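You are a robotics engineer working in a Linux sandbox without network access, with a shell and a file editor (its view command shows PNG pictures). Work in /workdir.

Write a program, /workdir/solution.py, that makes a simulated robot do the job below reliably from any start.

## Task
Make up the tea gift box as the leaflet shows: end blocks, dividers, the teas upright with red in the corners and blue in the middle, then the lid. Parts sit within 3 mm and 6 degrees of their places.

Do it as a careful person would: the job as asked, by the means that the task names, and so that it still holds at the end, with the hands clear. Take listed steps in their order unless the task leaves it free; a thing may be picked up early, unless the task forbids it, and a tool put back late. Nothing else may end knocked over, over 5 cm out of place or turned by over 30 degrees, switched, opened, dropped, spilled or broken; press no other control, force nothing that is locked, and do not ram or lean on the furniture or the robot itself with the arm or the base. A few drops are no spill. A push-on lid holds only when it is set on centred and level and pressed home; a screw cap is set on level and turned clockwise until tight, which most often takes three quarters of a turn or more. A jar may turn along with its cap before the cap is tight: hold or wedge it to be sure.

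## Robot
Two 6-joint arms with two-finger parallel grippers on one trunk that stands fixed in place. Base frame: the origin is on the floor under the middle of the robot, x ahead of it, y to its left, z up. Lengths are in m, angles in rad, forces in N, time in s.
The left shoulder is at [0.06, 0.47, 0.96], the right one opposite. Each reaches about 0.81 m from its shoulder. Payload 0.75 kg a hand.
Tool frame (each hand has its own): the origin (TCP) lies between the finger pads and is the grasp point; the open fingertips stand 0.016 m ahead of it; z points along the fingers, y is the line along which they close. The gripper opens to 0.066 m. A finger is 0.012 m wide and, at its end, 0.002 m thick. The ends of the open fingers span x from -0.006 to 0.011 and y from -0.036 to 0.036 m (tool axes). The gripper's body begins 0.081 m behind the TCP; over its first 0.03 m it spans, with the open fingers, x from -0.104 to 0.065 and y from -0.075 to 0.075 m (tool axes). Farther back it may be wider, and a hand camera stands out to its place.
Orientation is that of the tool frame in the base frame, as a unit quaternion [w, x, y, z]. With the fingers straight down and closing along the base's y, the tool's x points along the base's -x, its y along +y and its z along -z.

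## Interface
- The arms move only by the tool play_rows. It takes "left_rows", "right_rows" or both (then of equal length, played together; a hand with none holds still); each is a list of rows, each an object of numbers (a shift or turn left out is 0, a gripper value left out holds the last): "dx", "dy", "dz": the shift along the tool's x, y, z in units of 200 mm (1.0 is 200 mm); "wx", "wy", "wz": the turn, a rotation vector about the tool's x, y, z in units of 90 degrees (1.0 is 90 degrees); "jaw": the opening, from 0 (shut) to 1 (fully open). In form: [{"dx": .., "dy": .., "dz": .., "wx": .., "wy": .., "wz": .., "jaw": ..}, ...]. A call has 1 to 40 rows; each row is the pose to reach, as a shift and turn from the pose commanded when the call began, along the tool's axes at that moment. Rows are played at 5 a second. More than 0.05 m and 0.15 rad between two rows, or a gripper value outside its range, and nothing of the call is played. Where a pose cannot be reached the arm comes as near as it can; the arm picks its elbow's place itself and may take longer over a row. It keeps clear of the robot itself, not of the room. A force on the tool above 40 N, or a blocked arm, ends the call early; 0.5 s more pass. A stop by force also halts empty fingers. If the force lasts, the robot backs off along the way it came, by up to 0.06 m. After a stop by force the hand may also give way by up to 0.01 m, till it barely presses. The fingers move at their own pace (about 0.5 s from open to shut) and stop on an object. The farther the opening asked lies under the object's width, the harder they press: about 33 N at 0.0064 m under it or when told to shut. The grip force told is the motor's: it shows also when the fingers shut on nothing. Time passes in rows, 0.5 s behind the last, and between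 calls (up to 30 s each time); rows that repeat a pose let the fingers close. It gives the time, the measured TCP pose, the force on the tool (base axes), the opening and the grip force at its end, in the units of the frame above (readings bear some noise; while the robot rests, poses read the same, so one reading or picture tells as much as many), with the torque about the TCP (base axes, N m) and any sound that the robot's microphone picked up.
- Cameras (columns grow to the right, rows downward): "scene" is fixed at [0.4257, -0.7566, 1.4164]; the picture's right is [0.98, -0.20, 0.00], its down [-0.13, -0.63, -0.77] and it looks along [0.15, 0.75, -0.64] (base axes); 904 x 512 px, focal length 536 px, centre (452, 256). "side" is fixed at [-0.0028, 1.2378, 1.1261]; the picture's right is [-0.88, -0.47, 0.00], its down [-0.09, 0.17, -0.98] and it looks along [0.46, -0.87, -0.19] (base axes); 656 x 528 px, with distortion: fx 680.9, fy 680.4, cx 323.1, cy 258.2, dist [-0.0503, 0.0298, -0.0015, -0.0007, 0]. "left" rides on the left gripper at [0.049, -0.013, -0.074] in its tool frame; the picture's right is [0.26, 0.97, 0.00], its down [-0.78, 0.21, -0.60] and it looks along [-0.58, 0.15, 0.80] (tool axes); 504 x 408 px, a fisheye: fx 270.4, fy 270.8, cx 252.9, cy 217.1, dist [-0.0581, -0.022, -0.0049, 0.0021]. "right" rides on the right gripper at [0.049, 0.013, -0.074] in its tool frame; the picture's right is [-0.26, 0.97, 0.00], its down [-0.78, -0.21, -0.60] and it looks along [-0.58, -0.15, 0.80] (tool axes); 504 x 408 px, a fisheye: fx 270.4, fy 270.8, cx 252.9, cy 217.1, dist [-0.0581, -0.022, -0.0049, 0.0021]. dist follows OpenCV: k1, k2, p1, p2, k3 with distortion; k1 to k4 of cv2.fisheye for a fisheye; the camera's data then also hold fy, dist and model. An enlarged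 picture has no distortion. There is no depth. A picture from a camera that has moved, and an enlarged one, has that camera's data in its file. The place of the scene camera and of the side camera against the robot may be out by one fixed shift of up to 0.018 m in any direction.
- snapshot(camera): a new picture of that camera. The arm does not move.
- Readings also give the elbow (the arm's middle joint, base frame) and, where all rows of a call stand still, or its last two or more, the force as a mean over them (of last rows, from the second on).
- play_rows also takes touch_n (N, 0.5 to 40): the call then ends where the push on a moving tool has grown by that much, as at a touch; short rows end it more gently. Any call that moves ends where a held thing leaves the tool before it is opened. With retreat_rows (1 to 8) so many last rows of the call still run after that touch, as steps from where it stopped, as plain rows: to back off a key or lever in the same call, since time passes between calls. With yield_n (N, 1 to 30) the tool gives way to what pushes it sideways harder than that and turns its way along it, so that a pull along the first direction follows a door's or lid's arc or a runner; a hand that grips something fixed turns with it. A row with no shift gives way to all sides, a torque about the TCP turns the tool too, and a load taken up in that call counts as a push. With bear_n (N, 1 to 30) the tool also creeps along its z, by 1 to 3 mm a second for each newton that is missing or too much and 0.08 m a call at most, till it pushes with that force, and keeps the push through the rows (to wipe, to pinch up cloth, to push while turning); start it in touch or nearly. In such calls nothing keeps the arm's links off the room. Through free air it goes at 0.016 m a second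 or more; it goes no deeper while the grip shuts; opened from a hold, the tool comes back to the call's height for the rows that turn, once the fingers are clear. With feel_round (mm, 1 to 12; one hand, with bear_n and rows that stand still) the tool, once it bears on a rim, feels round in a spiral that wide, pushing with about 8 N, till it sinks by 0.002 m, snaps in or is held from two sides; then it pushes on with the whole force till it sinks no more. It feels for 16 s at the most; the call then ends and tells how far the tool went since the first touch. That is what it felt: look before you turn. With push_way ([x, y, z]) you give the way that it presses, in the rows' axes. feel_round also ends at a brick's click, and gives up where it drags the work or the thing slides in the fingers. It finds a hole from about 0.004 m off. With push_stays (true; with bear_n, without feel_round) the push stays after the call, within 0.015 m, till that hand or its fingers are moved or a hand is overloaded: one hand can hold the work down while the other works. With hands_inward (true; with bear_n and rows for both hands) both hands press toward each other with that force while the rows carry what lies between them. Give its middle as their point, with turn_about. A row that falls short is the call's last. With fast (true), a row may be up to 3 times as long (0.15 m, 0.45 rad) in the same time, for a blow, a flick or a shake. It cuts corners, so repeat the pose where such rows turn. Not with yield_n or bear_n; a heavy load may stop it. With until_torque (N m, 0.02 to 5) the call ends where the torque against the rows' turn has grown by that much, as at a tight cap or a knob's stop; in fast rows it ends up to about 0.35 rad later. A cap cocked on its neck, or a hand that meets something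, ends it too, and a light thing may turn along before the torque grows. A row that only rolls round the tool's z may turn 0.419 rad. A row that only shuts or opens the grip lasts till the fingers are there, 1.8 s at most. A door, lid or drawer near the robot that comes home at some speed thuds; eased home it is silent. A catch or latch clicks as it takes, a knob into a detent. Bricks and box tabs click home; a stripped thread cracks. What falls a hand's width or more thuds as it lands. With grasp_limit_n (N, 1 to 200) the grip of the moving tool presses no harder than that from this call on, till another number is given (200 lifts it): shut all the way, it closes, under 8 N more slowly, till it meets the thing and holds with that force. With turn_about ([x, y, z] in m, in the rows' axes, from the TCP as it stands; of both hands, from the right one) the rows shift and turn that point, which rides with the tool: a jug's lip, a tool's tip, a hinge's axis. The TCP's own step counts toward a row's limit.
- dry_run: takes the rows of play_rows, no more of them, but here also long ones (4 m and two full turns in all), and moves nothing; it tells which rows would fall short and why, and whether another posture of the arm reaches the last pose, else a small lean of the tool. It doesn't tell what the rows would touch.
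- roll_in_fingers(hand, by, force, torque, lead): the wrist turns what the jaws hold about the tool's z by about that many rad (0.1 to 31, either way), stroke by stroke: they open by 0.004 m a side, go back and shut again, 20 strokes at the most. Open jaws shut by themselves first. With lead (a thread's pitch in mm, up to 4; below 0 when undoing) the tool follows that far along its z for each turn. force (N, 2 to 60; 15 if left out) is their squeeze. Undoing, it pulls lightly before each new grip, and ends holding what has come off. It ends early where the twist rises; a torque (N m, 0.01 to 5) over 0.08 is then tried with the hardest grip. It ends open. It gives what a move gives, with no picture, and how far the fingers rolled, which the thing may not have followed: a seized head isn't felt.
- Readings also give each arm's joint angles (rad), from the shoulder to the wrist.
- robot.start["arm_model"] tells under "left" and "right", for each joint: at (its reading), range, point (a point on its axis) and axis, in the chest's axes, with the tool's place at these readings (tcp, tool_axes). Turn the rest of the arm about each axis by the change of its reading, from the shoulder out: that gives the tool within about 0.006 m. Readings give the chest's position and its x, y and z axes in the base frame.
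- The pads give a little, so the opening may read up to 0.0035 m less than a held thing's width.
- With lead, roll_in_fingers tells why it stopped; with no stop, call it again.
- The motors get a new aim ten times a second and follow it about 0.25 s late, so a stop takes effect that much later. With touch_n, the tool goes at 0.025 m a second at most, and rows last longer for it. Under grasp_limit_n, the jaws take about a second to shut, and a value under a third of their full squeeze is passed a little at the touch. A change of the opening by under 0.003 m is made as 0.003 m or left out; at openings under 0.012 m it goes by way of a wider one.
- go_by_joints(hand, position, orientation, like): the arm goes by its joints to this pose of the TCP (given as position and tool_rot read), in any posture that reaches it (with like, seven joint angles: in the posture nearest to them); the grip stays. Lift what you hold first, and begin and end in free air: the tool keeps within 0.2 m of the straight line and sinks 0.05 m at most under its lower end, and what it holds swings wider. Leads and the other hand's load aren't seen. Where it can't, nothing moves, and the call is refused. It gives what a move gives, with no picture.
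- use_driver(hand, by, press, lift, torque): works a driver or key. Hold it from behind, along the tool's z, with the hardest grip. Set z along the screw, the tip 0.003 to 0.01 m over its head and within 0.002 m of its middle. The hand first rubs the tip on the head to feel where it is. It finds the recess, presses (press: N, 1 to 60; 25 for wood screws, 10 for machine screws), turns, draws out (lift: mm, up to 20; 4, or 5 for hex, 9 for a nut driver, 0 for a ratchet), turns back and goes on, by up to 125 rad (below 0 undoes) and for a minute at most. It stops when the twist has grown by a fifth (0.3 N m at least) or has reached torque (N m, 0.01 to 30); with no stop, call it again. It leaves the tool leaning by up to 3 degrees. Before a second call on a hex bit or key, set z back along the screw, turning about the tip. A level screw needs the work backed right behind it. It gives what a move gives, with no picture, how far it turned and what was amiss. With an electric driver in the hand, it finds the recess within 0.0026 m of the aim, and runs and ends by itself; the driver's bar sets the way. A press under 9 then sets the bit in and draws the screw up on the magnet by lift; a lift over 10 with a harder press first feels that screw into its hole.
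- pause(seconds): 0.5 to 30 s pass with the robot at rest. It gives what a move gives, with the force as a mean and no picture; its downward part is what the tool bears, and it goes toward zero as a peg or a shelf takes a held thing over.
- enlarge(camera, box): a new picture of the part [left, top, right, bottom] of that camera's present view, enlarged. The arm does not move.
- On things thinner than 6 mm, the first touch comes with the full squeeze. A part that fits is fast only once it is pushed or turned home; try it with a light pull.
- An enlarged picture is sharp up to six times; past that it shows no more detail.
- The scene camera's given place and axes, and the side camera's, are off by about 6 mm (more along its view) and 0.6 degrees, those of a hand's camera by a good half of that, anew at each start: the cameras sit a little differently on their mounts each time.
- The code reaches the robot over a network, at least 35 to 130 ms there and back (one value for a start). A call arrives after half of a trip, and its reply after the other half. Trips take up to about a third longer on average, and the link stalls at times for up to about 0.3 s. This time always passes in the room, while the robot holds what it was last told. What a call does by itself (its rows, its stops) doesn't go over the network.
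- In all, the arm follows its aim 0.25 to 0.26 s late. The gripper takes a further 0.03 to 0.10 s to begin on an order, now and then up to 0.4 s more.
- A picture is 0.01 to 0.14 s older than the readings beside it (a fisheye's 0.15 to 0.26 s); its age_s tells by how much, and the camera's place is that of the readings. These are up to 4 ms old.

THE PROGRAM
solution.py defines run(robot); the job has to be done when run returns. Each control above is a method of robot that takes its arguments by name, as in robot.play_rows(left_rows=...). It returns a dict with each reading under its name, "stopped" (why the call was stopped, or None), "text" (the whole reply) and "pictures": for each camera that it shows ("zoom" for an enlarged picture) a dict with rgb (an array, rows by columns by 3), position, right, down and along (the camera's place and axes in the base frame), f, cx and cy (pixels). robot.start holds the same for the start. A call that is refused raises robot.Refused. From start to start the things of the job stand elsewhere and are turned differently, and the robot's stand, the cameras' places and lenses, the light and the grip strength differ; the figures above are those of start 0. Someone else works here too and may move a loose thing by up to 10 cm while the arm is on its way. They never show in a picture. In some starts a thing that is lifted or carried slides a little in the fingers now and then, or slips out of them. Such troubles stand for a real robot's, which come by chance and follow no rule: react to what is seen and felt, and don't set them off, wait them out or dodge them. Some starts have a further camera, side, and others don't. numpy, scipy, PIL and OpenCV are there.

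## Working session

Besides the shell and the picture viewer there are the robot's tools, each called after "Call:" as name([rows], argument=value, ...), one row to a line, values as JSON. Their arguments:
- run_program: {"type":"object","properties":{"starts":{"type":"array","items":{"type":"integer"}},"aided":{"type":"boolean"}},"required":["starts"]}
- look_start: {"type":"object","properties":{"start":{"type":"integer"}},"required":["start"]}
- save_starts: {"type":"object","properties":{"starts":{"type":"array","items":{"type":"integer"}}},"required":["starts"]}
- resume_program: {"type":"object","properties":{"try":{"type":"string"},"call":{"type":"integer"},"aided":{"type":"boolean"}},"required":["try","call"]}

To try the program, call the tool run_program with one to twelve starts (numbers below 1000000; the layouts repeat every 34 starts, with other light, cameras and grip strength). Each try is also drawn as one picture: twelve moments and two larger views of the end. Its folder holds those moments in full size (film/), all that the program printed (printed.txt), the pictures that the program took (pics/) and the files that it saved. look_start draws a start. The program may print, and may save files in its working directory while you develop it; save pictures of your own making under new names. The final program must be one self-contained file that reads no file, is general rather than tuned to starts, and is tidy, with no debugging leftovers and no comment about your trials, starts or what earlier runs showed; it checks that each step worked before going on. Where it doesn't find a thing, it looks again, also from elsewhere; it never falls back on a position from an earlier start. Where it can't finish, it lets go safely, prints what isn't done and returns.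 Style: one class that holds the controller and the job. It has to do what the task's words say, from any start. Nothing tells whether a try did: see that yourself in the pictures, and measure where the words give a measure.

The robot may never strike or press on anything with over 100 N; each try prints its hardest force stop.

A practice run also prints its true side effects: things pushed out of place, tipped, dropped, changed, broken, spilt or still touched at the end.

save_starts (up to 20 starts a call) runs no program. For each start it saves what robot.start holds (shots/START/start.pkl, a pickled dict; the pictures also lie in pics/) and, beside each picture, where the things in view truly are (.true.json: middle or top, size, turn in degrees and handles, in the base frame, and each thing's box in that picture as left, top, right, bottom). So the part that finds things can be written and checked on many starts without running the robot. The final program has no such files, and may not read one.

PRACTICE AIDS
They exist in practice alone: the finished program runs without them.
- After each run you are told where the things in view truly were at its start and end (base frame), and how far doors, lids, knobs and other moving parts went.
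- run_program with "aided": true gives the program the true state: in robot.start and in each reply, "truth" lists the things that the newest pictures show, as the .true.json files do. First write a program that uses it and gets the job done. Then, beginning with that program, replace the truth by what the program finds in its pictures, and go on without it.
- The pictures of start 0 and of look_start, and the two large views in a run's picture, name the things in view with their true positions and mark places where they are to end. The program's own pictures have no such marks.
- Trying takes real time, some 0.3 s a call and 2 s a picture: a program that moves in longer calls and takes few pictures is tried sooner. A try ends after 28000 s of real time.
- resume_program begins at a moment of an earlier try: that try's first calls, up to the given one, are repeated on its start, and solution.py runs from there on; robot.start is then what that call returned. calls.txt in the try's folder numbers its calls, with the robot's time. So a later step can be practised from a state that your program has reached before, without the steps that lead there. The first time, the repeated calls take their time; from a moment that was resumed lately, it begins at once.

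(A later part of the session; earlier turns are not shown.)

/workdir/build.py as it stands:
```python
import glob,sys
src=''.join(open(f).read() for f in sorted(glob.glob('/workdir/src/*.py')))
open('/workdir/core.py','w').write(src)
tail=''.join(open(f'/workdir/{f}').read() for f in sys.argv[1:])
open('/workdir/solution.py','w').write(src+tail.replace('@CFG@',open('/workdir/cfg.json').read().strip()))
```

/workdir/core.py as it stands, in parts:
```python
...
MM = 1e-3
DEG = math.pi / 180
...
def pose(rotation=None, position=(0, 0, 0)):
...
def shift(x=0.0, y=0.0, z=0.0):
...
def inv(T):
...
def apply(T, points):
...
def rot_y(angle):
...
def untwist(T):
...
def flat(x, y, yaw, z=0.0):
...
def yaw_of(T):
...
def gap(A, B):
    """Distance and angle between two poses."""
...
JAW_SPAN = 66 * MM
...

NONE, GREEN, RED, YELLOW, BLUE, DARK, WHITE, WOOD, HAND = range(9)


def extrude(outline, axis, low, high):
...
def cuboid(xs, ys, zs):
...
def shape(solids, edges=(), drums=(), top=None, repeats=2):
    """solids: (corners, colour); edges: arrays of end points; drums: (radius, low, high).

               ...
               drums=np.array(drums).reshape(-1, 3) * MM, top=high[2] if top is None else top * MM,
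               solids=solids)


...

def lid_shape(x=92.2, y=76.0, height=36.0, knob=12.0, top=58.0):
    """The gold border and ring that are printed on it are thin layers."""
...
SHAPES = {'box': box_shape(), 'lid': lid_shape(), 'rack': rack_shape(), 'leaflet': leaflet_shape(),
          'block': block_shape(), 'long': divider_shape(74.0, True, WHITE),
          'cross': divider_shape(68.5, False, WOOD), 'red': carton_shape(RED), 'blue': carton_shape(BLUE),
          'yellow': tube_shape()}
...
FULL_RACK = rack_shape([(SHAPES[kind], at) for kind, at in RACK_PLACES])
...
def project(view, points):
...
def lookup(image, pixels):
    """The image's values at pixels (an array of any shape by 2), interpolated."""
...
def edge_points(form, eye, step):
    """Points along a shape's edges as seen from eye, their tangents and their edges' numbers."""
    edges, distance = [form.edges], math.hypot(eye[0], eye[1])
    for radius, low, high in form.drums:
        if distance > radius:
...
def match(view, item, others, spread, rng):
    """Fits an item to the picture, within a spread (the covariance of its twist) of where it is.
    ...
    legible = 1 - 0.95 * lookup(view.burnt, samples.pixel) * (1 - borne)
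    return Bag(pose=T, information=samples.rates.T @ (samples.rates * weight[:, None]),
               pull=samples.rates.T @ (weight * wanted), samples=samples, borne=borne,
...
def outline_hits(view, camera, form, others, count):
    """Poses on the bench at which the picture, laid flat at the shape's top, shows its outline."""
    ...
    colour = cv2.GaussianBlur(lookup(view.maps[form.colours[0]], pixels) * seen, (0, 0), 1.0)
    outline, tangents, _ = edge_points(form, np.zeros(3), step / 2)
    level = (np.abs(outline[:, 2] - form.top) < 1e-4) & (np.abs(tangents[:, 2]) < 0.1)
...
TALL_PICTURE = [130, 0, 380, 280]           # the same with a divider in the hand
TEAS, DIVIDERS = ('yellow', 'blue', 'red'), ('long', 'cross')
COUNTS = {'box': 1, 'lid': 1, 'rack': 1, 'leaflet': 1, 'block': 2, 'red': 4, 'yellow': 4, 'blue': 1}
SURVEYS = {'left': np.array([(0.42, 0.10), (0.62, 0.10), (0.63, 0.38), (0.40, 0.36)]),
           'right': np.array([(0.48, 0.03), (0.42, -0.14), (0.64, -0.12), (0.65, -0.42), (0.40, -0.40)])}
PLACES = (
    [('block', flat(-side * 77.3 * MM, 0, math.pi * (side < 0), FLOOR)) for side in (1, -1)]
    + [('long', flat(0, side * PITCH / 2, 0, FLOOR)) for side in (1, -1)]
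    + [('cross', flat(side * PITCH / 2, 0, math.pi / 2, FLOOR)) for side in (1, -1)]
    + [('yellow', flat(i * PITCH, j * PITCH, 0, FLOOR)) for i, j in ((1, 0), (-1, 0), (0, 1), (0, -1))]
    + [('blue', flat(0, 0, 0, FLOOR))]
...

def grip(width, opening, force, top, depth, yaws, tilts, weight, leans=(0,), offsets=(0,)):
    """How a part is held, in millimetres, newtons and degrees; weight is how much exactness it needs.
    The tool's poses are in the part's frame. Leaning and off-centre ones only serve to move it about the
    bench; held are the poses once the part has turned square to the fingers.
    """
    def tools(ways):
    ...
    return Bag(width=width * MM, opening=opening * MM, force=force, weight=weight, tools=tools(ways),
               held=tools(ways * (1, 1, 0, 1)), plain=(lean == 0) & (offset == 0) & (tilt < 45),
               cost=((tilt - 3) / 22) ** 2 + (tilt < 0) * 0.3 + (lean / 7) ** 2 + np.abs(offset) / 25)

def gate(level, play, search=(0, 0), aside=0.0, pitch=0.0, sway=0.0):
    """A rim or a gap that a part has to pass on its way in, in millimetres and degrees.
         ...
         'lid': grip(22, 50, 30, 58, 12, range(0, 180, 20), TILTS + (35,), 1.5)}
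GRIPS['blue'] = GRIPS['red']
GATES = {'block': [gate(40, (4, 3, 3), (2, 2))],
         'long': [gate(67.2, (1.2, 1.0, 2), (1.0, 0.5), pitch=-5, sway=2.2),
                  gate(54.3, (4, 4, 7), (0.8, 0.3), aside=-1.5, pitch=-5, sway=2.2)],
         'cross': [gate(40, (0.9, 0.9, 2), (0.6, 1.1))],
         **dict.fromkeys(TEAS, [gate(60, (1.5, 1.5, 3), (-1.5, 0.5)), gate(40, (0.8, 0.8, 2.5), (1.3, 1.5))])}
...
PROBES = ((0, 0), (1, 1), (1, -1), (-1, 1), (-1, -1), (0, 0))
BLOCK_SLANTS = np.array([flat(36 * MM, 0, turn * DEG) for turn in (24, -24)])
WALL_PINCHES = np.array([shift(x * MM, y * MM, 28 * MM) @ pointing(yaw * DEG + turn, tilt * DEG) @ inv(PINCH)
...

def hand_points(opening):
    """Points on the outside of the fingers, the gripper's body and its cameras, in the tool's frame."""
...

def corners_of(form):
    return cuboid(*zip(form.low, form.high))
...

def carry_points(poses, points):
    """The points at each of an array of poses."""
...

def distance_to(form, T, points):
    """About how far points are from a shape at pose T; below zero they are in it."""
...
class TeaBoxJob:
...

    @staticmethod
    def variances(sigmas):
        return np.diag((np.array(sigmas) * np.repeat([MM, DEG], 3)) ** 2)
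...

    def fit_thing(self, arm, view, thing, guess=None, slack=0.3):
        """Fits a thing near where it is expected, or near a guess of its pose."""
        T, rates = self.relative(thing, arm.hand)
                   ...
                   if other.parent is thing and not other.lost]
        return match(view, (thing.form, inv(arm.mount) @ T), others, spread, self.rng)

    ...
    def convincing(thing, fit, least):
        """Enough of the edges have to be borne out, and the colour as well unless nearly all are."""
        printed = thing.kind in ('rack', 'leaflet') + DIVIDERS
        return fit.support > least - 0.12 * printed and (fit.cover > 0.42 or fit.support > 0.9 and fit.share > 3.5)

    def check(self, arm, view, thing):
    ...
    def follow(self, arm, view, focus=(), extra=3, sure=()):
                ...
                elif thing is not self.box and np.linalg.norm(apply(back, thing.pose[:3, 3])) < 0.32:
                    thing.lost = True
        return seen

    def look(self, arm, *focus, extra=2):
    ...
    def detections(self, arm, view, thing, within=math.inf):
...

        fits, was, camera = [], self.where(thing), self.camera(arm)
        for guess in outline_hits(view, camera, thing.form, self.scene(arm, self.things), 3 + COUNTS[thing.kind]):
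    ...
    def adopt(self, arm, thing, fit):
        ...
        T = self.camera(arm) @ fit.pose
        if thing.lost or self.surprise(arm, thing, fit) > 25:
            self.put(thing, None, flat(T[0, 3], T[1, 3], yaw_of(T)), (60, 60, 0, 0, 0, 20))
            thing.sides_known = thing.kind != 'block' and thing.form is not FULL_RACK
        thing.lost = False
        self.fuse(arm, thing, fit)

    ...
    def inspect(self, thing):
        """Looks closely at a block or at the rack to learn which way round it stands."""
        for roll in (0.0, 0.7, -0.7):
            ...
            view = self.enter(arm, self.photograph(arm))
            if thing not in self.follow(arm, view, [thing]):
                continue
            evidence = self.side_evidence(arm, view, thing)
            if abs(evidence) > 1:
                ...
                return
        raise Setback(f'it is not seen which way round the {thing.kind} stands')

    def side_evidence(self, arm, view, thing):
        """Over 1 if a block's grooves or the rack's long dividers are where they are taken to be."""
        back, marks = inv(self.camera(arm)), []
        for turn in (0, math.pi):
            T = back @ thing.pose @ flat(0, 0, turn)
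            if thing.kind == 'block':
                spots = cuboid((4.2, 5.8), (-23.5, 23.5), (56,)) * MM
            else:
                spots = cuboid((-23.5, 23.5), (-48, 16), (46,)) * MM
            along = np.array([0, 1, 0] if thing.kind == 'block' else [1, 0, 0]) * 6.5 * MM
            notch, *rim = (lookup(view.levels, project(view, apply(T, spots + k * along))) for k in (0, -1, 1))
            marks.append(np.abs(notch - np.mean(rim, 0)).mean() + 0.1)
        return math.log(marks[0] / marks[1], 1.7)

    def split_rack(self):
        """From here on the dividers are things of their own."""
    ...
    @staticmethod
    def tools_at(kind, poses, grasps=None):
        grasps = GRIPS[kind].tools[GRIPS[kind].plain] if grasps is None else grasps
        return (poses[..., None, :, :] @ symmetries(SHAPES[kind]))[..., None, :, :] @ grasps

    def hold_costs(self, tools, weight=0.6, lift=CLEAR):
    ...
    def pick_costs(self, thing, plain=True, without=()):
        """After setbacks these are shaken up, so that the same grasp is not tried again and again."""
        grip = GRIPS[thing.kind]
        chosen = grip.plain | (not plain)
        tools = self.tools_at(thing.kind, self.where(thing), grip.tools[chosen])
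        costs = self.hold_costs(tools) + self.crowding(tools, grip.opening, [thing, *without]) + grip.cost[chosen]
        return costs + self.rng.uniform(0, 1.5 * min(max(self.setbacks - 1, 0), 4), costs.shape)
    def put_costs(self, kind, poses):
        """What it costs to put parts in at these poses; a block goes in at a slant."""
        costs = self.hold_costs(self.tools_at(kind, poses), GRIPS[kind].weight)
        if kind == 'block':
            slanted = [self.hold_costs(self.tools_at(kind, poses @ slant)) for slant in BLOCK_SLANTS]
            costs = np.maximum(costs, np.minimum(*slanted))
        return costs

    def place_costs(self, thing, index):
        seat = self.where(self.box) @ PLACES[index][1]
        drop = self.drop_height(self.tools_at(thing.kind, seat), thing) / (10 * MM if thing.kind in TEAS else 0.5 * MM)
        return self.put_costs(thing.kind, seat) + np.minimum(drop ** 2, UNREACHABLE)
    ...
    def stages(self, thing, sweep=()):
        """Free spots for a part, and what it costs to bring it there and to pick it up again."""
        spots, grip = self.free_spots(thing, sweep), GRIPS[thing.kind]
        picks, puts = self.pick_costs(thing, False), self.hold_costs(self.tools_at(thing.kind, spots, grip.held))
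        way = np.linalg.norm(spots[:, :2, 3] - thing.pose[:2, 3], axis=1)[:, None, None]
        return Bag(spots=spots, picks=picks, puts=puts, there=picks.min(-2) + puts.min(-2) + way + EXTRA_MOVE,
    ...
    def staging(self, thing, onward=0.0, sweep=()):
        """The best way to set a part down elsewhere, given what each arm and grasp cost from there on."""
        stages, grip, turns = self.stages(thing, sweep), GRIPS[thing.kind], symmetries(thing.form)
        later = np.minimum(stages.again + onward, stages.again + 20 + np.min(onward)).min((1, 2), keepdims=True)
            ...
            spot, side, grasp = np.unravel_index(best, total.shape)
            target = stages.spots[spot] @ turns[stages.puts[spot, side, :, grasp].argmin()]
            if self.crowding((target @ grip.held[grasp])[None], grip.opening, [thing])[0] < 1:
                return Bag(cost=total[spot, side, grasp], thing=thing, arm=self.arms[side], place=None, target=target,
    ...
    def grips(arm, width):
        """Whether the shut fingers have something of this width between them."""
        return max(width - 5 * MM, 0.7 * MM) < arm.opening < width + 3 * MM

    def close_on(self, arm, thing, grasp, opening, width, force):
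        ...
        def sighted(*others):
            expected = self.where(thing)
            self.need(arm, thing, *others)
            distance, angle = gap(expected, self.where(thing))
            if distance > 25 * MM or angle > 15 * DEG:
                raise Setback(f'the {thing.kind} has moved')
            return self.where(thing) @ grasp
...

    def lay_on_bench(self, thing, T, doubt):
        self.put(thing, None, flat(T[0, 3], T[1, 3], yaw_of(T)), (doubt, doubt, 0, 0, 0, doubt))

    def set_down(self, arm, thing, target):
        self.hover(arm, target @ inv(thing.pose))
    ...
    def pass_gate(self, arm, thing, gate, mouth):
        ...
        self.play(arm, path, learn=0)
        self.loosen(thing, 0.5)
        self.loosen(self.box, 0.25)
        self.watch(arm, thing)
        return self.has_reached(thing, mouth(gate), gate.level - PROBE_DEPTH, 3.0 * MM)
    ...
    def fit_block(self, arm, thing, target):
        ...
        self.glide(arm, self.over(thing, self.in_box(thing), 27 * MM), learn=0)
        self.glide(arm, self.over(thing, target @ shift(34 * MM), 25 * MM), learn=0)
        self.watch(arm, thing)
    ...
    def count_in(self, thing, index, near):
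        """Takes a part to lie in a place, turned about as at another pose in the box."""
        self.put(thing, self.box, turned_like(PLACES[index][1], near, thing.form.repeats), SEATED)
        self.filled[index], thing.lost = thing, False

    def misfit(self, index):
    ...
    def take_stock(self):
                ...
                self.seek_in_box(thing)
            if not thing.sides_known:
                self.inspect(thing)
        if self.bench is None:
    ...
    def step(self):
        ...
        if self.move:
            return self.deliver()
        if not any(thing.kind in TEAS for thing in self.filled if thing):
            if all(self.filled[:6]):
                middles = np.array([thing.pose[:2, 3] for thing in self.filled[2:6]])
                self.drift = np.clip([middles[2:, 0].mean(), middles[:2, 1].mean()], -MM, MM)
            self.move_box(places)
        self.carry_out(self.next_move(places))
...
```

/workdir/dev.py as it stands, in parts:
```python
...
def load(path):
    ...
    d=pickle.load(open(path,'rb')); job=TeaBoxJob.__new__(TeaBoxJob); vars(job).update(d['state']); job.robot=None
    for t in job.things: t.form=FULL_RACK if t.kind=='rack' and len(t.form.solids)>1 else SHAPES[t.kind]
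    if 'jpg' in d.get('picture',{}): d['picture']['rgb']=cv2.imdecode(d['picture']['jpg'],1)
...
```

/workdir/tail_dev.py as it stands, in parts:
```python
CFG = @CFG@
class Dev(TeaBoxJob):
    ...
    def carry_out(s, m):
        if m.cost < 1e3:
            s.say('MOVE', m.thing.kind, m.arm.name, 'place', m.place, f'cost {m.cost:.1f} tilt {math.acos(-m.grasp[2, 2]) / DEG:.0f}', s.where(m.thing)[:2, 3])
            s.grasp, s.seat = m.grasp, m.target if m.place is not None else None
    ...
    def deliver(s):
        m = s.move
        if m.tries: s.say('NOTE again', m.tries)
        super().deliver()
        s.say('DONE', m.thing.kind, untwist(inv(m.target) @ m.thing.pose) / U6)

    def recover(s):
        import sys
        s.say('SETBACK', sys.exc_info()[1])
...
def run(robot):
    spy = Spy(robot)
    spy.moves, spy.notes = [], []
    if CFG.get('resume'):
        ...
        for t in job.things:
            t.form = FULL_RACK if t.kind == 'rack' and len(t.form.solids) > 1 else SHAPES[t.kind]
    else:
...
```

View /workdir/v/a.png

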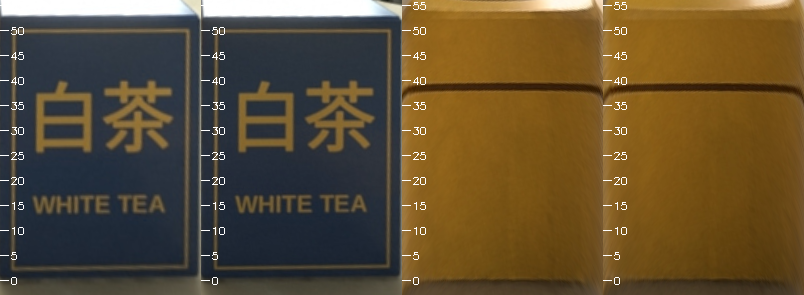

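```bash
cd /workdir; cat ed.py; cat > /tmp/e1.py <<'E'
import sys; sys.path.insert(0,'/workdir')
from ed import sub, cut
import glob
F=lambda n: glob.glob(f'/workdir/src/{n}*')[0]
# shapes
sub(F(20),"""               solids=solids)
""","""               solids=solids, upright=None)
""")
sub(F(20),"""def lid_shape(""","""def lying_shape(form):
    \"\"\"A tea on its side; a tube's outline is then at half its height.\"\"\"
    solids = [(apply(TIPPED, corners * MM) / MM, colour) for corners, colour in form.solids]
    lying = shape(solids, top=20.5 if len(form.drums) else None, repeats=1)
    lying.upright = form
    return lying


def lid_shape(""")
sub(F(20),"""NONE, GREEN, RED, YELLOW, BLUE, DARK, WHITE, WOOD, HAND = range(9)
""","""NONE, GREEN, RED, YELLOW, BLUE, DARK, WHITE, WOOD, HAND = range(9)
TIPPED = pose(rot_y(math.pi / 2), (-26.5 * MM, 0, 20.5 * MM))      # a tea's pose as it lies with its top toward x
""")
# vision
sub(F(30),"""    edges, distance = [form.edges], math.hypot(eye[0], eye[1])
""","""    if form.upright:
        points, tangents, numbers = edge_points(form.upright, apply(inv(TIPPED), eye), step)
        return apply(TIPPED, points), tangents @ TIPPED[:3, :3].T, numbers
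    edges, distance = [form.edges], math.hypot(eye[0], eye[1])
""")
sub(F(30),"edge_points(form, np.zeros(3), step / 2)","edge_points(form, np.array([0, 0, 1e3]), step / 2)")
sub(F(30),"    return Bag(pose=T, information=","    return Bag(form=form, pose=T, information=")
# grasps
sub(F(35),"""TEAS, DIVIDERS = ('yellow', 'blue', 'red'), ('long', 'cross')
""","""TEAS, DIVIDERS = ('yellow', 'blue', 'red'), ('long', 'cross')
LYING = {kind: lying_shape(SHAPES[kind]) for kind in TEAS}
# Spots that stand out from what is a step to either side, and do not when the thing is turned round, in mm.
MARKS = {'block': (cuboid((4.2, 5.8), (-23.5, 23.5), (56,)), (0, 6.5, 0)),
         'rack': (cuboid((-23.5, 23.5), (-48, 16), (46,)), (6.5, 0, 0)),
         'yellow': (cuboid((11.4, 12.2, 13.0), (-3, 3), (41,)), (5, 0, 0)),
         **dict.fromkeys(('red', 'blue'), (cuboid((3, 6), range(-8, 9, 2), (41,)), (0, 4, 0)))}
""")
sub(F(35),"""               held=tools(ways * (1, 1, 0, 1)), plain=""","""               held=tools(ways * (1, 1, 0, 1)), ends=np.tile(np.eye(4), (len(ways), 1, 1)),
               plain=""")
sub(F(35),"""    bench; held are the poses once the part has turned square to the fingers.
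""","""    bench; held are the poses once the part has turned square to the fingers, and ends how it is set down.
""")
sub(F(35),"""def gate(level""","""def lying_grip():
    \"\"\"A lying tea is held from over its top end and stood up, or else laid down where that can be done.\"\"\"
    lying = grip(41, 62, 10, 41, 24, (0, 180), (-48, -41, -34, -17, 0, 17, 34, 41, 48), 1.4, (0, -18, 18))
    tools, held = shift(10 * MM) @ lying.tools, shift(10 * MM) @ lying.held
    stands = carry_points(inv(TIPPED) @ held, hand_points(lying.opening))[..., 2].min(1) > 10 * MM
    ways = np.r_[np.flatnonzero(stands), np.arange(len(tools))]
    laid = np.arange(len(ways)) >= stands.sum()
    vars(lying).update(tools=tools[ways], held=held[ways], plain=laid & (stands & lying.plain)[ways],
                       ends=np.where(laid[:, None, None], np.eye(4), inv(TIPPED)),
                       cost=lying.cost[ways] + laid * 4 * EXTRA_MOVE)
    return lying


def grip_of(thing):
    return GRIPS['lying' if thing.form.upright else thing.kind]


def gate(level""")
sub(F(35),"GRIPS['blue'] = GRIPS['red']\n","GRIPS.update(blue=GRIPS['red'], lying=lying_grip())\n")
sub(F(35),"'cross': [gate(40, (0.9, 0.9, 2), (0.6, 1.1))],","'cross': [gate(40, (0.9, 0.9, 2), (0.6, 1.1)), gate(22, (2.5, 1.0, 3), (2.4, 0))],")
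# move the two helpers in front of the grips
s=open(F(35)).read()
a=s.index('def hand_points'); b=s.index('def corners_of'); hp=s[a:b]; s=s[:a]+s[b:]
a=s.index('def carry_points'); b=s.index('def distance_to'); cp=s[a:b]; s=s[:a]+s[b:]
a=s.index('def grip(width'); s=s[:a]+hp+cp+s[a:]
open(F(35),'w').write(s)
# look
sub(F(45),"""    def fit_thing(self, arm, view, thing, guess=None, slack=0.3):
        \"\"\"Fits a thing near where it is expected, or near a guess of its pose.\"\"\"""","""    def fit_thing(self, arm, view, thing, guess=None, form=None, slack=0.3):
        \"\"\"Fits a thing near where it is expected, or near a guess of its pose and form.\"\"\"""")
sub(F(45),"return match(view, (thing.form, inv(arm.mount) @ T), others, spread, self.rng)","return match(view, (form or thing.form, inv(arm.mount) @ T), others, spread, self.rng)")
sub(F(45),"""        \"\"\"Enough of the edges have to be borne out, and the colour as well unless nearly all are.\"\"\"
        printed = thing.kind in ('rack', 'leaflet') + DIVIDERS
        return fit.support > least - 0.12 * printed and (fit.cover > 0.42 or fit.support > 0.9 and fit.share > 3.5)
""","""        \"\"\"Enough of the edges and of the colour have to be borne out; with nearly all edges, less colour will do.\"\"\"
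        printed = thing.kind in ('rack', 'leaflet') + DIVIDERS
        colour = 0.18 * (thing.kind in TEAS) if fit.support > 0.9 and fit.share > 3.5 else 0.42
        return fit.support > least - 0.12 * printed and fit.cover >= colour
""")
cut(F(45),"        fits, was, camera = [], self.where(thing), self.camera(arm)","    @staticmethod\n    def merit","""        fits, was, camera, hiding = [], self.where(thing), self.camera(arm), self.scene(arm, self.things)
        forms = [SHAPES[thing.kind], LYING[thing.kind]] if self.may_lie(thing) else [thing.form]
        hits = [(form, hit) for form in forms for hit in outline_hits(view, camera, form, hiding, 3 + COUNTS[thing.kind])]
        for form, guess in hits:
            guess = turned_like(guess, was, max(form.repeats, 2))
            if np.linalg.norm(guess[:2, 3] - was[:2, 3]) > within or taken(guess):
                continue
            if thing.kind == 'leaflet' and abs(yaw_of(guess)) > 25 * DEG:
                continue
            fit = self.fit_thing(arm, view, thing, guess, form)
            if fit is not None and fit.share > (3 if thing.kind == 'leaflet' else 4) and not taken(camera @ fit.pose):
                if fit.cover > 0.55 or thing.kind == 'block' and fit.support > 0.93 and fit.share > 8:
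                    fits.append(fit)
        return [fit for fit in fits if self.convincing(thing, fit, 0.88 - 0.03 * (thing.kind in ('rack', 'leaflet')))]

    def may_lie(self, thing):
        \"\"\"Once the work has begun, a tea may have fallen over.\"\"\"
        return thing.kind in TEAS and self.bench is not None

""")
sub(F(45),"""        if thing.lost or self.surprise(arm, thing, fit) > 25:
            self.put(thing, None, flat(T[0, 3], T[1, 3], yaw_of(T)), (60, 60, 0, 0, 0, 20))
            thing.sides_known = thing.kind != 'block' and thing.form is not FULL_RACK
        thing.lost = False
""","""        if thing.lost or fit.form is not thing.form or self.surprise(arm, thing, fit) > 25:
            self.put(thing, None, flat(T[0, 3], T[1, 3], yaw_of(T)), (60, 60, 0, 0, 0, 20))
            thing.sides_known = not (thing.kind == 'block' or thing.form is FULL_RACK or self.may_lie(thing))
        thing.form, thing.lost = fit.form, False
""")
sub(F(45),'''"""Looks closely at a block or at the rack to learn which way round it stands."""''','''"""Looks closely at a block, the rack or a tea that may have fallen, to learn which way round it is."""''')
sub(F(45),"""            if thing not in self.follow(arm, view, [thing]):
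                continue
""","""            if self.may_lie(thing):
                self.detect(arm, view, thing, within=0.05)
            if thing not in self.follow(arm, view, [thing]):
                continue
""")
sub(F(45),"""        raise Setback(f'it is not seen which way round the {thing.kind} stands')
""","""        thing.lost = True
        raise Setback(f'it is not seen which way round the {thing.kind} stands')
""")
cut(F(45),"    def side_evidence","    def split_rack","""    def side_evidence(self, arm, view, thing):
        \"\"\"Over 1 if a block's grooves, the rack's long dividers or a tea's top are where they are taken to be.\"\"\"
        if thing.kind in TEAS and not thing.form.upright:
            return math.inf
        (spots, step), marks = MARKS[thing.kind], []
        for turn in (0, math.pi):
            T = inv(self.camera(arm)) @ thing.pose @ flat(0, 0, turn)
            notch, *rim = (lookup(view.levels, project(view, apply(T, (spots + np.multiply(k, step)) * MM)))
                           for k in (0, -1, 1))
            marks.append(np.abs(notch - np.mean(rim, 0)).mean() + 0.1)
        return math.log(marks[0] / marks[1], 1.7)

""")
# plan
sub(F(55),"""    def tools_at(kind, poses, grasps=None):
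        grasps = GRIPS[kind].tools[GRIPS[kind].plain] if grasps is None else grasps
        return (poses[..., None, :, :] @ symmetries(SHAPES[kind]))[..., None, :, :] @ grasps
""","""    def tools_at(form, poses, grasps):
        return (poses[..., None, :, :] @ symmetries(form))[..., None, :, :] @ grasps

    def plain_tools(self, kind, poses):
        return self.tools_at(SHAPES[kind], poses, GRIPS[kind].tools[GRIPS[kind].plain])
""")
sub(F(55),"""        grip = GRIPS[thing.kind]
        chosen = grip.plain | (not plain)
        tools = self.tools_at(thing.kind, self.where(thing), grip.tools[chosen])
""","""        grip = grip_of(thing)
        chosen = grip.plain | (not plain)
        tools = self.tools_at(thing.form, self.where(thing), grip.tools[chosen])
""")
sub(F(55),"""        costs = self.hold_costs(self.tools_at(kind, poses), GRIPS[kind].weight)
        if kind == 'block':
            slanted = [self.hold_costs(self.tools_at(kind, poses @ slant)) for slant in BLOCK_SLANTS]
            costs = np.maximum(costs, np.minimum(*slanted))
""","""        costs = self.hold_costs(self.plain_tools(kind, poses), GRIPS[kind].weight)
        if kind == 'block':
            square, *slanted = (self.hold_costs(self.plain_tools(kind, poses @ T)) for T in (BLOCK_ENTRY, *BLOCK_SLANTS))
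            costs = np.max([costs, square, np.minimum(*slanted)], 0)
""")
sub(F(55),"self.drop_height(self.tools_at(thing.kind, seat), thing) / (10 * MM if thing.kind in TEAS else 0.5 * MM)","self.drop_height(self.plain_tools(thing.kind, seat), thing) / MM / (10 if thing.kind in TEAS else 0.5)")
sub(F(55),"""        spots, grip = self.free_spots(thing, sweep), GRIPS[thing.kind]
        picks, puts = self.pick_costs(thing, False), self.hold_costs(self.tools_at(thing.kind, spots, grip.held))
""","""        spots, grip, picks = self.free_spots(thing, sweep), grip_of(thing), self.pick_costs(thing, False)
        puts = self.hold_costs(self.tools_at(thing.form, spots, grip.ends @ grip.held))
""")
sub(F(55),"stages, grip, turns = self.stages(thing, sweep), GRIPS[thing.kind], symmetries(thing.form)","stages, grip, turns = self.stages(thing, sweep), grip_of(thing), symmetries(thing.form)")
sub(F(55),"turns[stages.puts[spot, side, :, grasp].argmin()]\n","turns[stages.puts[spot, side, :, grasp].argmin()] @ grip.ends[grasp]\n")
sub(F(35),"BLOCK_SLANTS = np.array([flat(36 * MM, 0, turn * DEG) for turn in (24, -24)])","BLOCK_ENTRY, BLOCK_SLANTS = shift(34 * MM), np.array([flat(36 * MM, 0, turn * DEG) for turn in (24, -24)])")
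# handle
sub(F(60),"target @ shift(34 * MM), 25 * MM)","target @ BLOCK_ENTRY, 25 * MM)")
sub(F(60),"< arm.opening < width + 3 * MM","< arm.opening < 1.1 * width + 3 * MM")
sub(F(60),"""            expected = self.where(thing)
            self.need(arm, thing, *others)
            distance, angle = gap(expected, self.where(thing))
            if distance > 25 * MM or angle > 15 * DEG:
""","""            expected, form = self.where(thing), thing.form
            self.need(arm, thing, *others)
            distance, angle = gap(expected, self.where(thing))
            if distance > 25 * MM or angle > 15 * DEG or thing.form is not form:
""")
sub(F(60),"""    def lay_on_bench(self, thing, T, doubt):
""","""    def lay_on_bench(self, thing, T, doubt):
        if thing.form.upright and T[2, 0] > 0.7:
            thing.form, T = thing.form.upright, T @ TIPPED
""")
sub(F(60),"""        self.loosen(thing, 0.5)
        self.loosen(self.box, 0.25)
""","""        for other in (thing, *self.guides(thing.kind)):
            self.loosen(other, 0.5)
        self.loosen(self.box, 0.25)
""")
sub(F(60),"""        self.put(thing, self.box, turned_like(PLACES[index][1], near, thing.form.repeats), SEATED)
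        self.filled[index], thing.lost = thing, False
""","""        self.filled[index], thing.form, thing.lost = thing, SHAPES[thing.kind], False
        self.put(thing, self.box, turned_like(PLACES[index][1], near, thing.form.repeats), SEATED)
""")
# job
sub(F(70),"""            if not thing.sides_known:
""","""            if thing.parent is None and not thing.sides_known:
""")
sub(F(70),"""            return self.deliver()
""","""            return self.deliver()
        for thing in self.on_bench():
            if thing.form.upright:
                move = self.staging(thing)
                return self.carry_out(move if move.cost < UNREACHABLE else self.clearing(thing))
""")
E
python /tmp/e1.py; grep -n "tools_at\|\.rates = \|def apply\|def pose\|class Bag\|^Bag" -A0 src/*.py | cut -c1-150; sed -n 1,32p tail.py
```

```text
def sub(path,a,b,cnt=1):
    path='/workdir/'+path; s=open(path).read(); assert s.count(a)>=1,(path,a); open(path,'w').write(s.replace(a,b) if cnt==0 else s.replace(a,b,cnt))
def cut(path,a,b,new):
    path='/workdir/'+path; s=open(path).read(); i=s.index(a); j=len(s) if b is None else s.index(b,i+1); open(path,'w').write(s[:i]+new+s[j:])
src/10_geom.py:17:def pose(rotation=None, position=(0, 0, 0)):
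--
src/10_geom.py:33:def apply(T, points):
--
src/40_model.py:60:        arm.links.pose, arm.links.rates = arm_pose(q + arm.offsets)
--
src/40_model.py:118:            arm.links.pose, arm.links.rates = arm_pose(arm.q + arm.offsets)
--
src/55_plan.py:25:    def tools_at(kind, poses, grasps=None):
--
src/55_plan.py:37:        tools = self.tools_at(thing.kind, self.where(thing), grip.tools[chosen])
--
src/55_plan.py:43:        costs = self.hold_costs(self.tools_at(kind, poses), GRIPS[kind].weight)
--
src/55_plan.py:45:            slanted = [self.hold_costs(self.tools_at(kind, poses @ slant)) for slant in BLOCK_SLANTS]
--
src/55_plan.py:51:        drop = self.drop_height(self.tools_at(thing.kind, seat), thing) / (10 * MM if thing.kind in TEAS else 0.5 * MM)
--
src/55_plan.py:93:        picks, puts = self.pick_costs(thing, False), self.hold_costs(self.tools_at(thing.kind, spots, grip.held))


# ================================================================ DEV
import pickle, time, os, traceback, copy
cv2.setNumThreads(1)
np.set_printoptions(precision=2, suppress=True, linewidth=200)
U6 = np.array([MM] * 3 + [DEG] * 3)


class Spy:
    def __init__(s, robot):
        s.robot, s.start, s.Refused, s.log, s.n, s.tag = robot, robot.start, robot.Refused, [], 0, ''

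    def __getattr__(s, name):
        def call(**k):
            s.n += 1
            r = getattr(s.robot, name)(**k)
            s.last = r
            e = {a: b for a, b in r.items() if a != 'pictures'}
            e.update(name=name, n=s.n, tag=s.tag, args={a: b for a, b in k.items() if not a.endswith('_rows')})
            s.log.append(e)
            if r.get('stopped'):
                print(f'#{s.n} t=0 STOPPED', r['stopped'], file=open('log.txt', 'a'))
            return r
        return call


def state_of(job):
    return {k: v for k, v in vars(job).items() if k not in ('robot', 'reply')} | {
        'reply': {a: b for a, b in job.reply.items() if a != 'pictures'}}

Traceback (most recent call last):
  File "/tmp/e1.py", line 6, in <module>
    sub(F(20),"""               solids=solids)
    ~~~^^^^^^^^^^^^^^^^^^^^^^^^^^^^^^^^^^^^^^^
  File "/workdir/ed.py", line 2, in sub
    path='/workdir/'+path; s=open(path).read(); assert s.count(a)>=1,(path,a); open(path,'w').write(s.replace(a,b) if cnt==0 else s.replace(a,b,cnt))
                             ~~~~^^^^^^
FileNotFoundError: [Errno 2] No such file or directory: '/workdir//workdir/src/20_shapes.py'
```

```bash
cd /workdir; sed -i "s|F=lambda n: glob.glob(f'/workdir/src/{n}\*')\[0\]|F=lambda n: glob.glob(f'src/{n}*')[0]|" /tmp/e1.py; python /tmp/e1.py && python - <<'E'
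from ed import sub
sub('dev.py',"t.form=FULL_RACK if t.kind=='rack' and len(t.form.solids)>1 else SHAPES[t.kind]","t.form=FULL_RACK if t.kind=='rack' and len(t.form.solids)>1 else (LYING if getattr(t.form,'upright',None) else SHAPES)[t.kind]")
sub('tail_dev.py',"else SHAPES[t.kind]","else (LYING if getattr(t.form, 'upright', None) else SHAPES)[t.kind]")
E
cat > t_lie.py <<'E'
from dev import *
# t_lie.py RUN kind x y n... : detections of both forms near a point
run,kind=sys.argv[1:3]; ims=[]; S=float(os.environ.get('S',0.5))
for n in sys.argv[3:]:
    job,d=load(f'runs/{run}/st/look{int(n):04d}.pkl')
    arm=[a for a in job.arms if a.name==d['arm']][0]; view=job.enter(arm,d['picture'])
    c=[t for t in job.of_kind(kind) if t.lost]
    if not c:
        back=inv(job.camera(arm)); c=[min([t for t in job.of_kind(kind) if t.parent is None],key=lambda t:np.linalg.norm((back@job.where(t))[:2,3]))]
    t=c[0]; t.lost=True
    job.follow(arm,view,extra=20)
    allf=[]; f0=job.fit_thing
    def ft(*a,**k):
        f=f0(*a,**k); allf.append(f); return f
    job.fit_thing=ft
    t0=time.time(); fits=job.detections(arm,view,t); job.fit_thing=f0
    im=bgr(d['picture']).copy()
    print(n,f'{time.time()-t0:.1f}s',' | '.join(f"{'L' if f.form.upright else 'U'}{'*' if any(f is g for g in fits) else ''} {f.support:.2f} {f.cover:.1f} {f.share:.0f}" for f in sorted([f for f in allf if f and f.cover>0.3],key=lambda f:-f.support)[:5]),end=' ')
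    if fits:
        f=max(fits,key=job.merit); draw(im,f); job.adopt(arm,t,f); print('->','L' if f.form.upright else 'U',t.pose[:2,3],f'{yaw_of(t.pose)/DEG:.0f} ev {job.side_evidence(arm,view,t):.1f}',end='')
    print()
    ims.append(cv2.resize(im[:504],None,fx=S,fy=S,interpolation=cv2.INTER_AREA))
N=4
h=max(i.shape[0] for i in ims); w=max(i.shape[1] for i in ims)
ims=[np.pad(i,((0,h-i.shape[0]),(0,w-i.shape[1]),(0,0))) for i in ims]
while len(ims)%N and len(ims)>N: ims.append(ims[0]*0)
cv2.imwrite('v/a.png',np.vstack([np.hstack(ims[k:k+N]) for k in range(0,len(ims),N)]))
E
python t_lie.py 033_start104 blue 688 692 701 705; python t_lie.py 033_start105 red 762 764 767 890 895 897; python t_lie.py 031_start89 yellow 641 645 648 651 654 658 661 664
python - <<'E'
from dev import *
g=GRIPS['lying']; print(len(g.tools), g.plain.sum())
for T,H,e,c,p in zip(g.tools,g.held,g.ends,g.cost,g.plain):
    if np.allclose(T,H) and (e[2,2]<.5 or p): print(T[:3,2],T[:3,0],e[2,2].round(),round(c,1),p)
E
```

```text
688 0.7s L* 1.00 1.4 5 | U 0.82 1.3 4 | L 0.59 0.8 6 | U 0.56 1.0 5 -> L [0.28 0.22] -16 ev -3.9
692 0.6s  
701 0.7s L* 0.99 1.2 8 | U 0.62 1.1 8 | U 0.59 0.9 10 | L 0.53 0.4 7 | U 0.52 0.4 10 -> L [0.28 0.22] -17 ev -4.2
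705 0.5s L* 0.98 1.2 7 | U 0.72 1.0 7 | L 0.54 0.4 7 | L 0.51 0.8 10 -> L [0.28 0.22] -16 ev -3.6
762 0.2s U* 1.00 1.6 10 | L 0.79 1.6 10 | U 0.46 0.9 8 | U 0.45 0.9 10 | L 0.44 0.9 8 -> U [ 0.58 -0.43] 39 ev inf
764 0.2s L* 0.99 1.6 8 | U 0.59 0.7 5 | U 0.58 1.3 7 | L 0.49 0.8 8 | U 0.45 0.9 8 -> L [ 0.48 -0.41] 65 ev -4.7
767 0.5s L* 1.00 1.6 7 | U* 0.97 1.5 7 | U 0.56 0.4 7 | L 0.42 0.5 8 | U 0.38 0.4 10 -> L [ 0.48 -0.41] -115 ev 4.0
890 0.3s L* 1.00 1.6 8 | U 0.62 1.3 8 | U 0.47 0.6 6 | U 0.38 0.5 6 | L 0.33 0.8 8 -> L [ 0.47 -0.4 ] -116 ev 4.7
895 0.3s L* 1.00 1.6 8 | U 0.62 1.3 8 | U 0.54 0.6 6 | L 0.46 0.8 8 | U 0.43 0.5 5 -> L [ 0.47 -0.41] -116 ev 4.7
897 0.3s L* 1.00 1.6 8 | U 0.59 1.3 8 | U 0.59 0.6 6 | U 0.45 0.5 5 | L 0.36 0.8 8 -> L [ 0.47 -0.41] -116 ev 4.8
641 0.4s L* 0.99 1.0 8 | U 0.49 0.8 8 | L 0.37 0.3 8 | U 0.33 0.5 8 -> L [0.67 0.01] -45 ev 4.7
645 0.4s L* 1.00 1.0 8 | L 0.70 0.7 4 | U 0.62 0.7 8 | U 0.36 0.4 8 | L 0.34 0.5 7 -> L [0.68 0.01] -45 ev 4.2
648 0.4s L* 1.00 1.0 8 | U 0.66 0.9 8 | L 0.43 0.3 8 | U 0.41 0.5 8 -> L [0.68 0.01] -45 ev 4.4
651 0.3s L* 1.00 1.0 5 | U 0.69 1.0 5 | U 0.39 0.3 7 -> L [0.67 0.01] -47 ev 4.6
654 0.5s L* 1.00 1.0 8 | U* 0.95 0.9 8 | L 0.49 0.3 8 | U 0.44 0.4 6 -> L [0.67 0.01] -46 ev 4.0
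658 0.4s L* 0.98 1.0 7 | L 0.69 0.8 8 | U 0.60 0.6 8 -> L [0.68 0.01] -47 ev 4.1
661 0.6s U 0.63 0.6 8 | L 0.46 0.5 8 | U 0.36 0.3 8 
664 0.4s L 0.77 0.7 8 | U 0.74 0.7 8 | L 0.43 0.6 8 
69 4
[-0.74  0.   -0.67] [-0.67  0.    0.74] 0.0 5.7 False
[-0.66  0.   -0.75] [-0.75  0.    0.66] 0.0 4.3 False
[-0.56  0.   -0.83] [-0.83  0.    0.56] 0.0 3.1 False
[-0.66  0.   -0.75] [ 0.75 -0.   -0.66] 0.0 3.0 False
[-0.74  0.   -0.67] [ 0.67 -0.   -0.74] 0.0 4.2 False
[-0.74  0.   -0.67] [-0.67  0.    0.74] 1.0 19.7 True
[-0.66  0.   -0.75] [-0.75  0.    0.66] 1.0 18.3 True
[-0.56  0.   -0.83] [-0.83  0.    0.56] 1.0 17.1 True
[-0.66  0.   -0.75] [ 0.75 -0.   -0.66] 1.0 17.0 True
```

```bash
cd /workdir; cat > t_right.py <<'E'
from dev import *
rng=np.random.default_rng(1)
res=[]
for run in sys.argv[1:]:
    fs=sorted(glob.glob(f'runs/{run}/st/step*.pkl'))
    for f in fs:
        job,d=load(f)
        if sum(map(bool,job.filled))>=8: break
    for k in range(10):
        job,d=load(f)
        t=job.spare('red')[0]; t.form=LYING['red']
        sp=job.free_spots(t); t.pose=sp[rng.integers(len(sp))]
        dist=min(np.hypot(t.pose[0,3]-.06,t.pose[1,3]-s*.47) for s in (1,-1))
        t0=time.time(); out=[]
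        for it in range(3):
            m=job.staging(t)
            if m.cost>=UNREACHABLE: out.append('FAIL'); break
            up=m.target[2,0]>.7
            out.append(f"{'stand' if up else 'turn'} {m.arm.name[0]} c{m.cost:.0f} t{math.degrees(math.acos(-m.grasp[2,2])):.0f}")
            if up: break
            t.pose=m.target
        print(f'{dist:.2f}',out,f'{time.time()-t0:.1f}s',end=' ; ' if k%2==0 else '\n')
E
python t_right.py 033_start99 033_start100 033_start103
```

```text
0.78 ['FAIL'] 0.0s ; 0.41 ['stand r c26 t34'] 0.0s
0.65 ['turn l c38 t34', 'stand l c25 t41'] 0.1s ; 0.63 ['stand r c26 t41'] 0.0s
0.83 ['FAIL'] 0.0s ; 0.50 ['turn r c35 t0', 'stand r c27 t34'] 0.1s
0.73 ['stand r c36 t50'] 0.0s ; 0.69 ['FAIL'] 0.0s
0.38 ['stand l c25 t34'] 0.0s ; 0.42 ['stand r c26 t41'] 0.0s
0.75 ['FAIL'] 0.0s ; 0.92 ['FAIL'] 0.0s
0.66 ['turn r c37 t17', 'turn r c36 t17', 'stand r c26 t41'] 0.1s ; 0.38 ['stand r c26 t34'] 0.0s
0.83 ['FAIL'] 0.0s ; 0.68 ['stand r c35 t38'] 0.0s
0.78 ['FAIL'] 0.0s ; 0.86 ['FAIL'] 0.0s
0.95 ['FAIL'] 0.0s ; 0.89 ['FAIL'] 0.0s
0.61 ['turn r c42 t18', 'stand r c27 t34'] 0.1s ; 0.72 ['FAIL'] 0.0s
0.66 ['turn r c38 t34', 'stand r c27 t34'] 0.1s ; 0.57 ['stand r c34 t38'] 0.0s
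0.42 ['stand r c25 t41'] 0.0s ; 0.68 ['stand r c25 t41'] 0.0s
0.28 ['turn r c35 t0', 'stand r c25 t41'] 0.1s ; 0.54 ['turn r c37 t0', 'stand r c27 t34'] 0.1s
0.63 ['turn l c38 t17', 'turn l c35 t0', 'stand l c25 t41'] 0.1s ; 0.71 ['FAIL'] 0.0s
```

```bash
cd /workdir; python - <<'E'
from ed import sub
sub('src/35_grasps.py',"laid * 4 * EXTRA_MOVE","laid * 3 * EXTRA_MOVE")
sub('tail_dev.py',"""        if m.tries: s.say('NOTE again', m.tries)
""","""        if m.tries: s.say('NOTE again', m.tries)
        done = sum(map(bool, s.filled))
        if done in CFG.get('topple', []) and m.place is not None and done not in s.robot.toppled:
            s.robot.toppled.append(done)
            s.topple(m)
""")
sub('tail_dev.py',"""    def recover(s):""","""    def topple(s, m):
        arm, thing = m.arm, m.thing
        spots = s.free_spots(thing)
        tools = np.concatenate([spots @ pose(rot_y(a * DEG)) @ inv(thing.pose) for a in (62, -62)])
        pts = s.outer_points(arm)
        tools[:, 2, 3] += 10 * MM - carry_points(tools, pts)[..., 2].min(1)
        cost = s.hold_costs(tools[None], 0.3)[s.arms.index(arm), 0] + 60 * (s.clearance(carry_points(tools, pts), [thing]) < 8 * MM)
        cost += 60 * (carry_points(tools, pts)[..., 0].min(1) < 0.24) + 60 * (np.linalg.norm(tools[:, :2, 3] - (0.06, 0.47 * arm.side), axis=1) > 0.6)
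        tool = tools[np.argmin(cost + s.rng.uniform(0, 12, len(cost)))]
        s.say('NOTE topple', thing.kind, tool[:3, 3], cost.min())
        s.hover(arm, tool)
        s.glide(arm, tool)
        s.set_jaws(arm, JAW_SPAN)
        raise Setback('toppled on purpose')

    def recover(s):""")
sub('tail_dev.py',"    spy.moves, spy.notes = [], []","    spy.moves, spy.notes, spy.toppled = [], [], []")
sub('tail_dev.py',"""        s.say('DONE', m.thing.kind, untwist(inv(m.target) @ m.thing.pose) / U6)""","""        s.say('DONE', m.thing.kind, untwist(inv(m.target) @ m.thing.pose) / U6 if m.place is not None else m.thing.pose[:2, 3])""")
sub('tail_dev.py',"s.say('MOVE', m.thing.kind, m.arm.name, 'place', m.place,","s.say('MOVE', m.thing.kind, m.arm.name, 'place', m.place if not m.thing.form.upright else 'UP' if m.target[2, 0] > .7 else 'TURN',")
E
echo '{"topple":[7,10,12]}' > cfg.json; python build.py tail.py tail_dev.py; python -c "import solution"; awk 'length>120' core.py | cut -c1-140
```

```text
                if middle[2] > 0.03 and inside(view, project(view, middle), -view.f * thing.form.radius / middle[2] / 2)]
        hits = [(form, hit) for form in forms for hit in outline_hits(view, camera, form, hiding, 3 + COUNTS[thing.kind])]
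            square, *slanted = (self.hold_costs(self.plain_tools(kind, poses @ T)) for T in (BLOCK_ENTRY, *BLOCK_SLANTS))
```

Call:
run_program(starts=[108,101])

```text
start 108: the program ran to its end; ended at 1366 s after 1215 calls; force stops 0; side effects: none; picture: runs/034_start108/film.png
truly, at the start (base frame, m): tea gift box middle [0.498, -0.017, 0.76], turned 87.0 degrees; grooved end block middle [0.577, -0.227, 0.768], turned 107.0 degrees; grooved end block middle [0.646, -0.42, 0.768], turned -111.0 degrees; long divider middle [0.31, 0.214, 0.768], turned -81.0 degrees; cross divider middle [0.342, 0.219, 0.768], turned -81.0 degrees; long divider middle [0.374, 0.225, 0.768], turned -81.0 degrees; cross divider middle [0.405, 0.23, 0.768], turned -81.0 degrees; little tea carton middle [0.367, -0.303, 0.766], turned -108.0 degrees; tea tube middle [0.316, -0.227, 0.766], turned -57.0 degrees; little tea carton middle [0.51, -0.38, 0.766], turned 112.0 degrees; tea tube middle [0.345, -0.522, 0.766], turned -27.0 degrees; little tea carton middle [0.383, -0.437, 0.766], turned 27.0 degrees; tea tube middle [0.289, -0.38, 0.766], turned -72.0 degrees; little tea carton middle [0.363, -0.032, 0.766], turned -112.0 degrees; tea tube middle [0.42, -0.194, 0.766], turned 87.0 degrees; little tea carton middle [0.604, -0.541, 0.766], turned -115.0 degrees
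truly, at the end (base frame, m): tea gift box middle [0.361, -0.026, 0.76], turned 88.0 degrees; grooved end block middle [0.364, 0.051, 0.772], turned 88.0 degrees; grooved end block middle [0.358, -0.103, 0.772], turned -92.0 degrees; long divider middle [0.338, -0.026, 0.762], turned -92.0 degrees; cross divider middle [0.362, -0.003, 0.762], turned 178.0 degrees; long divider middle [0.385, -0.028, 0.762], turned -92.0 degrees; cross divider middle [0.36, -0.05, 0.762], turned -2.0 degrees; little tea carton middle [0.316, 0.022, 0.77], turned -91.0 degrees; tea tube middle [0.359, -0.073, 0.77], turned 60.0 degrees; little tea carton middle [0.312, -0.072, 0.77], turned 176.0 degrees; tea tube middle [0.363, 0.02, 0.77], turned 54.0 degrees; little tea carton middle [0.361, -0.026, 0.77], turned 177.0 degrees; tea tube middle [0.408, -0.027, 0.77], turned -52.0 degrees; little tea carton middle [0.405, -0.076, 0.77], turned -2.0 degrees; tea tube middle [0.315, -0.024, 0.77], turned 110.0 degrees; little tea carton middle [0.409, 0.019, 0.77], turned -2.0 degrees
Setback: the long does not go in
Setback: toppled on purpose
Setback: toppled on purpose
Setback: toppled on purpose
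The gift box is made up.

start 101: the program ran to its end; ended at 1337 s after 1229 calls; force stops 0; side effects: none; picture: runs/034_start101/film.png
truly, at the start (base frame, m): tea gift box middle [0.549, 0.052, 0.76], turned 97.0 degrees; grooved end block middle [0.639, -0.08, 0.768], turned 88.0 degrees; grooved end block middle [0.603, -0.16, 0.768], turned 72.0 degrees; long divider middle [0.303, 0.332, 0.768], turned -93.0 degrees; cross divider middle [0.335, 0.33, 0.768], turned -93.0 degrees; long divider middle [0.367, 0.328, 0.768], turned -93.0 degrees; cross divider middle [0.399, 0.326, 0.768], turned -93.0 degrees; little tea carton middle [0.321, -0.35, 0.766], turned -180.0 degrees; tea tube middle [0.313, -0.022, 0.766], turned 48.0 degrees; little tea carton middle [0.318, -0.16, 0.766], turned 92.0 degrees; tea tube middle [0.426, -0.072, 0.766], turned -173.0 degrees; little tea carton middle [0.549, -0.419, 0.766], turned 37.0 degrees; tea tube middle [0.725, -0.239, 0.766], turned -115.0 degrees; little tea carton middle [0.446, -0.394, 0.766], turned 139.0 degrees; tea tube middle [0.39, -0.286, 0.766], turned 25.0 degrees; little tea carton middle [0.653, -0.298, 0.766], turned -65.0 degrees
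truly, at the end (base frame, m): tea gift box middle [0.434, -0.073, 0.76], turned 41.0 degrees; grooved end block middle [0.376, -0.124, 0.772], turned -139.0 degrees; grooved end block middle [0.493, -0.023, 0.772], turned 41.0 degrees; long divider middle [0.45, -0.09, 0.762], turned -139.0 degrees; cross divider middle [0.453, -0.057, 0.762], turned 130.0 degrees; long divider middle [0.42, -0.054, 0.762], turned -139.0 degrees; cross divider middle [0.417, -0.088, 0.762], turned 130.0 degrees; little tea carton middle [0.43, -0.139, 0.77], turned -139.0 degrees; tea tube middle [0.406, -0.037, 0.77], turned 127.0 degrees; little tea carton middle [0.441, -0.007, 0.77], turned -48.0 degrees; tea tube middle [0.466, -0.108, 0.77], turned 176.0 degrees; little tea carton middle [0.435, -0.072, 0.77], turned 131.0 degrees; tea tube middle [0.47, -0.043, 0.77], turned -90.0 degrees; little tea carton middle [0.368, -0.069, 0.77], turned 130.0 degrees; tea tube middle [0.399, -0.102, 0.77], turned 30.0 degrees; little tea carton middle [0.501, -0.077, 0.77], turned -49.0 degrees
Setback: the yellow has moved
Setback: toppled on purpose
Setback: toppled on purpose
Setback: toppled on purpose
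Setback: the red does not go in
The gift box is made up.
```

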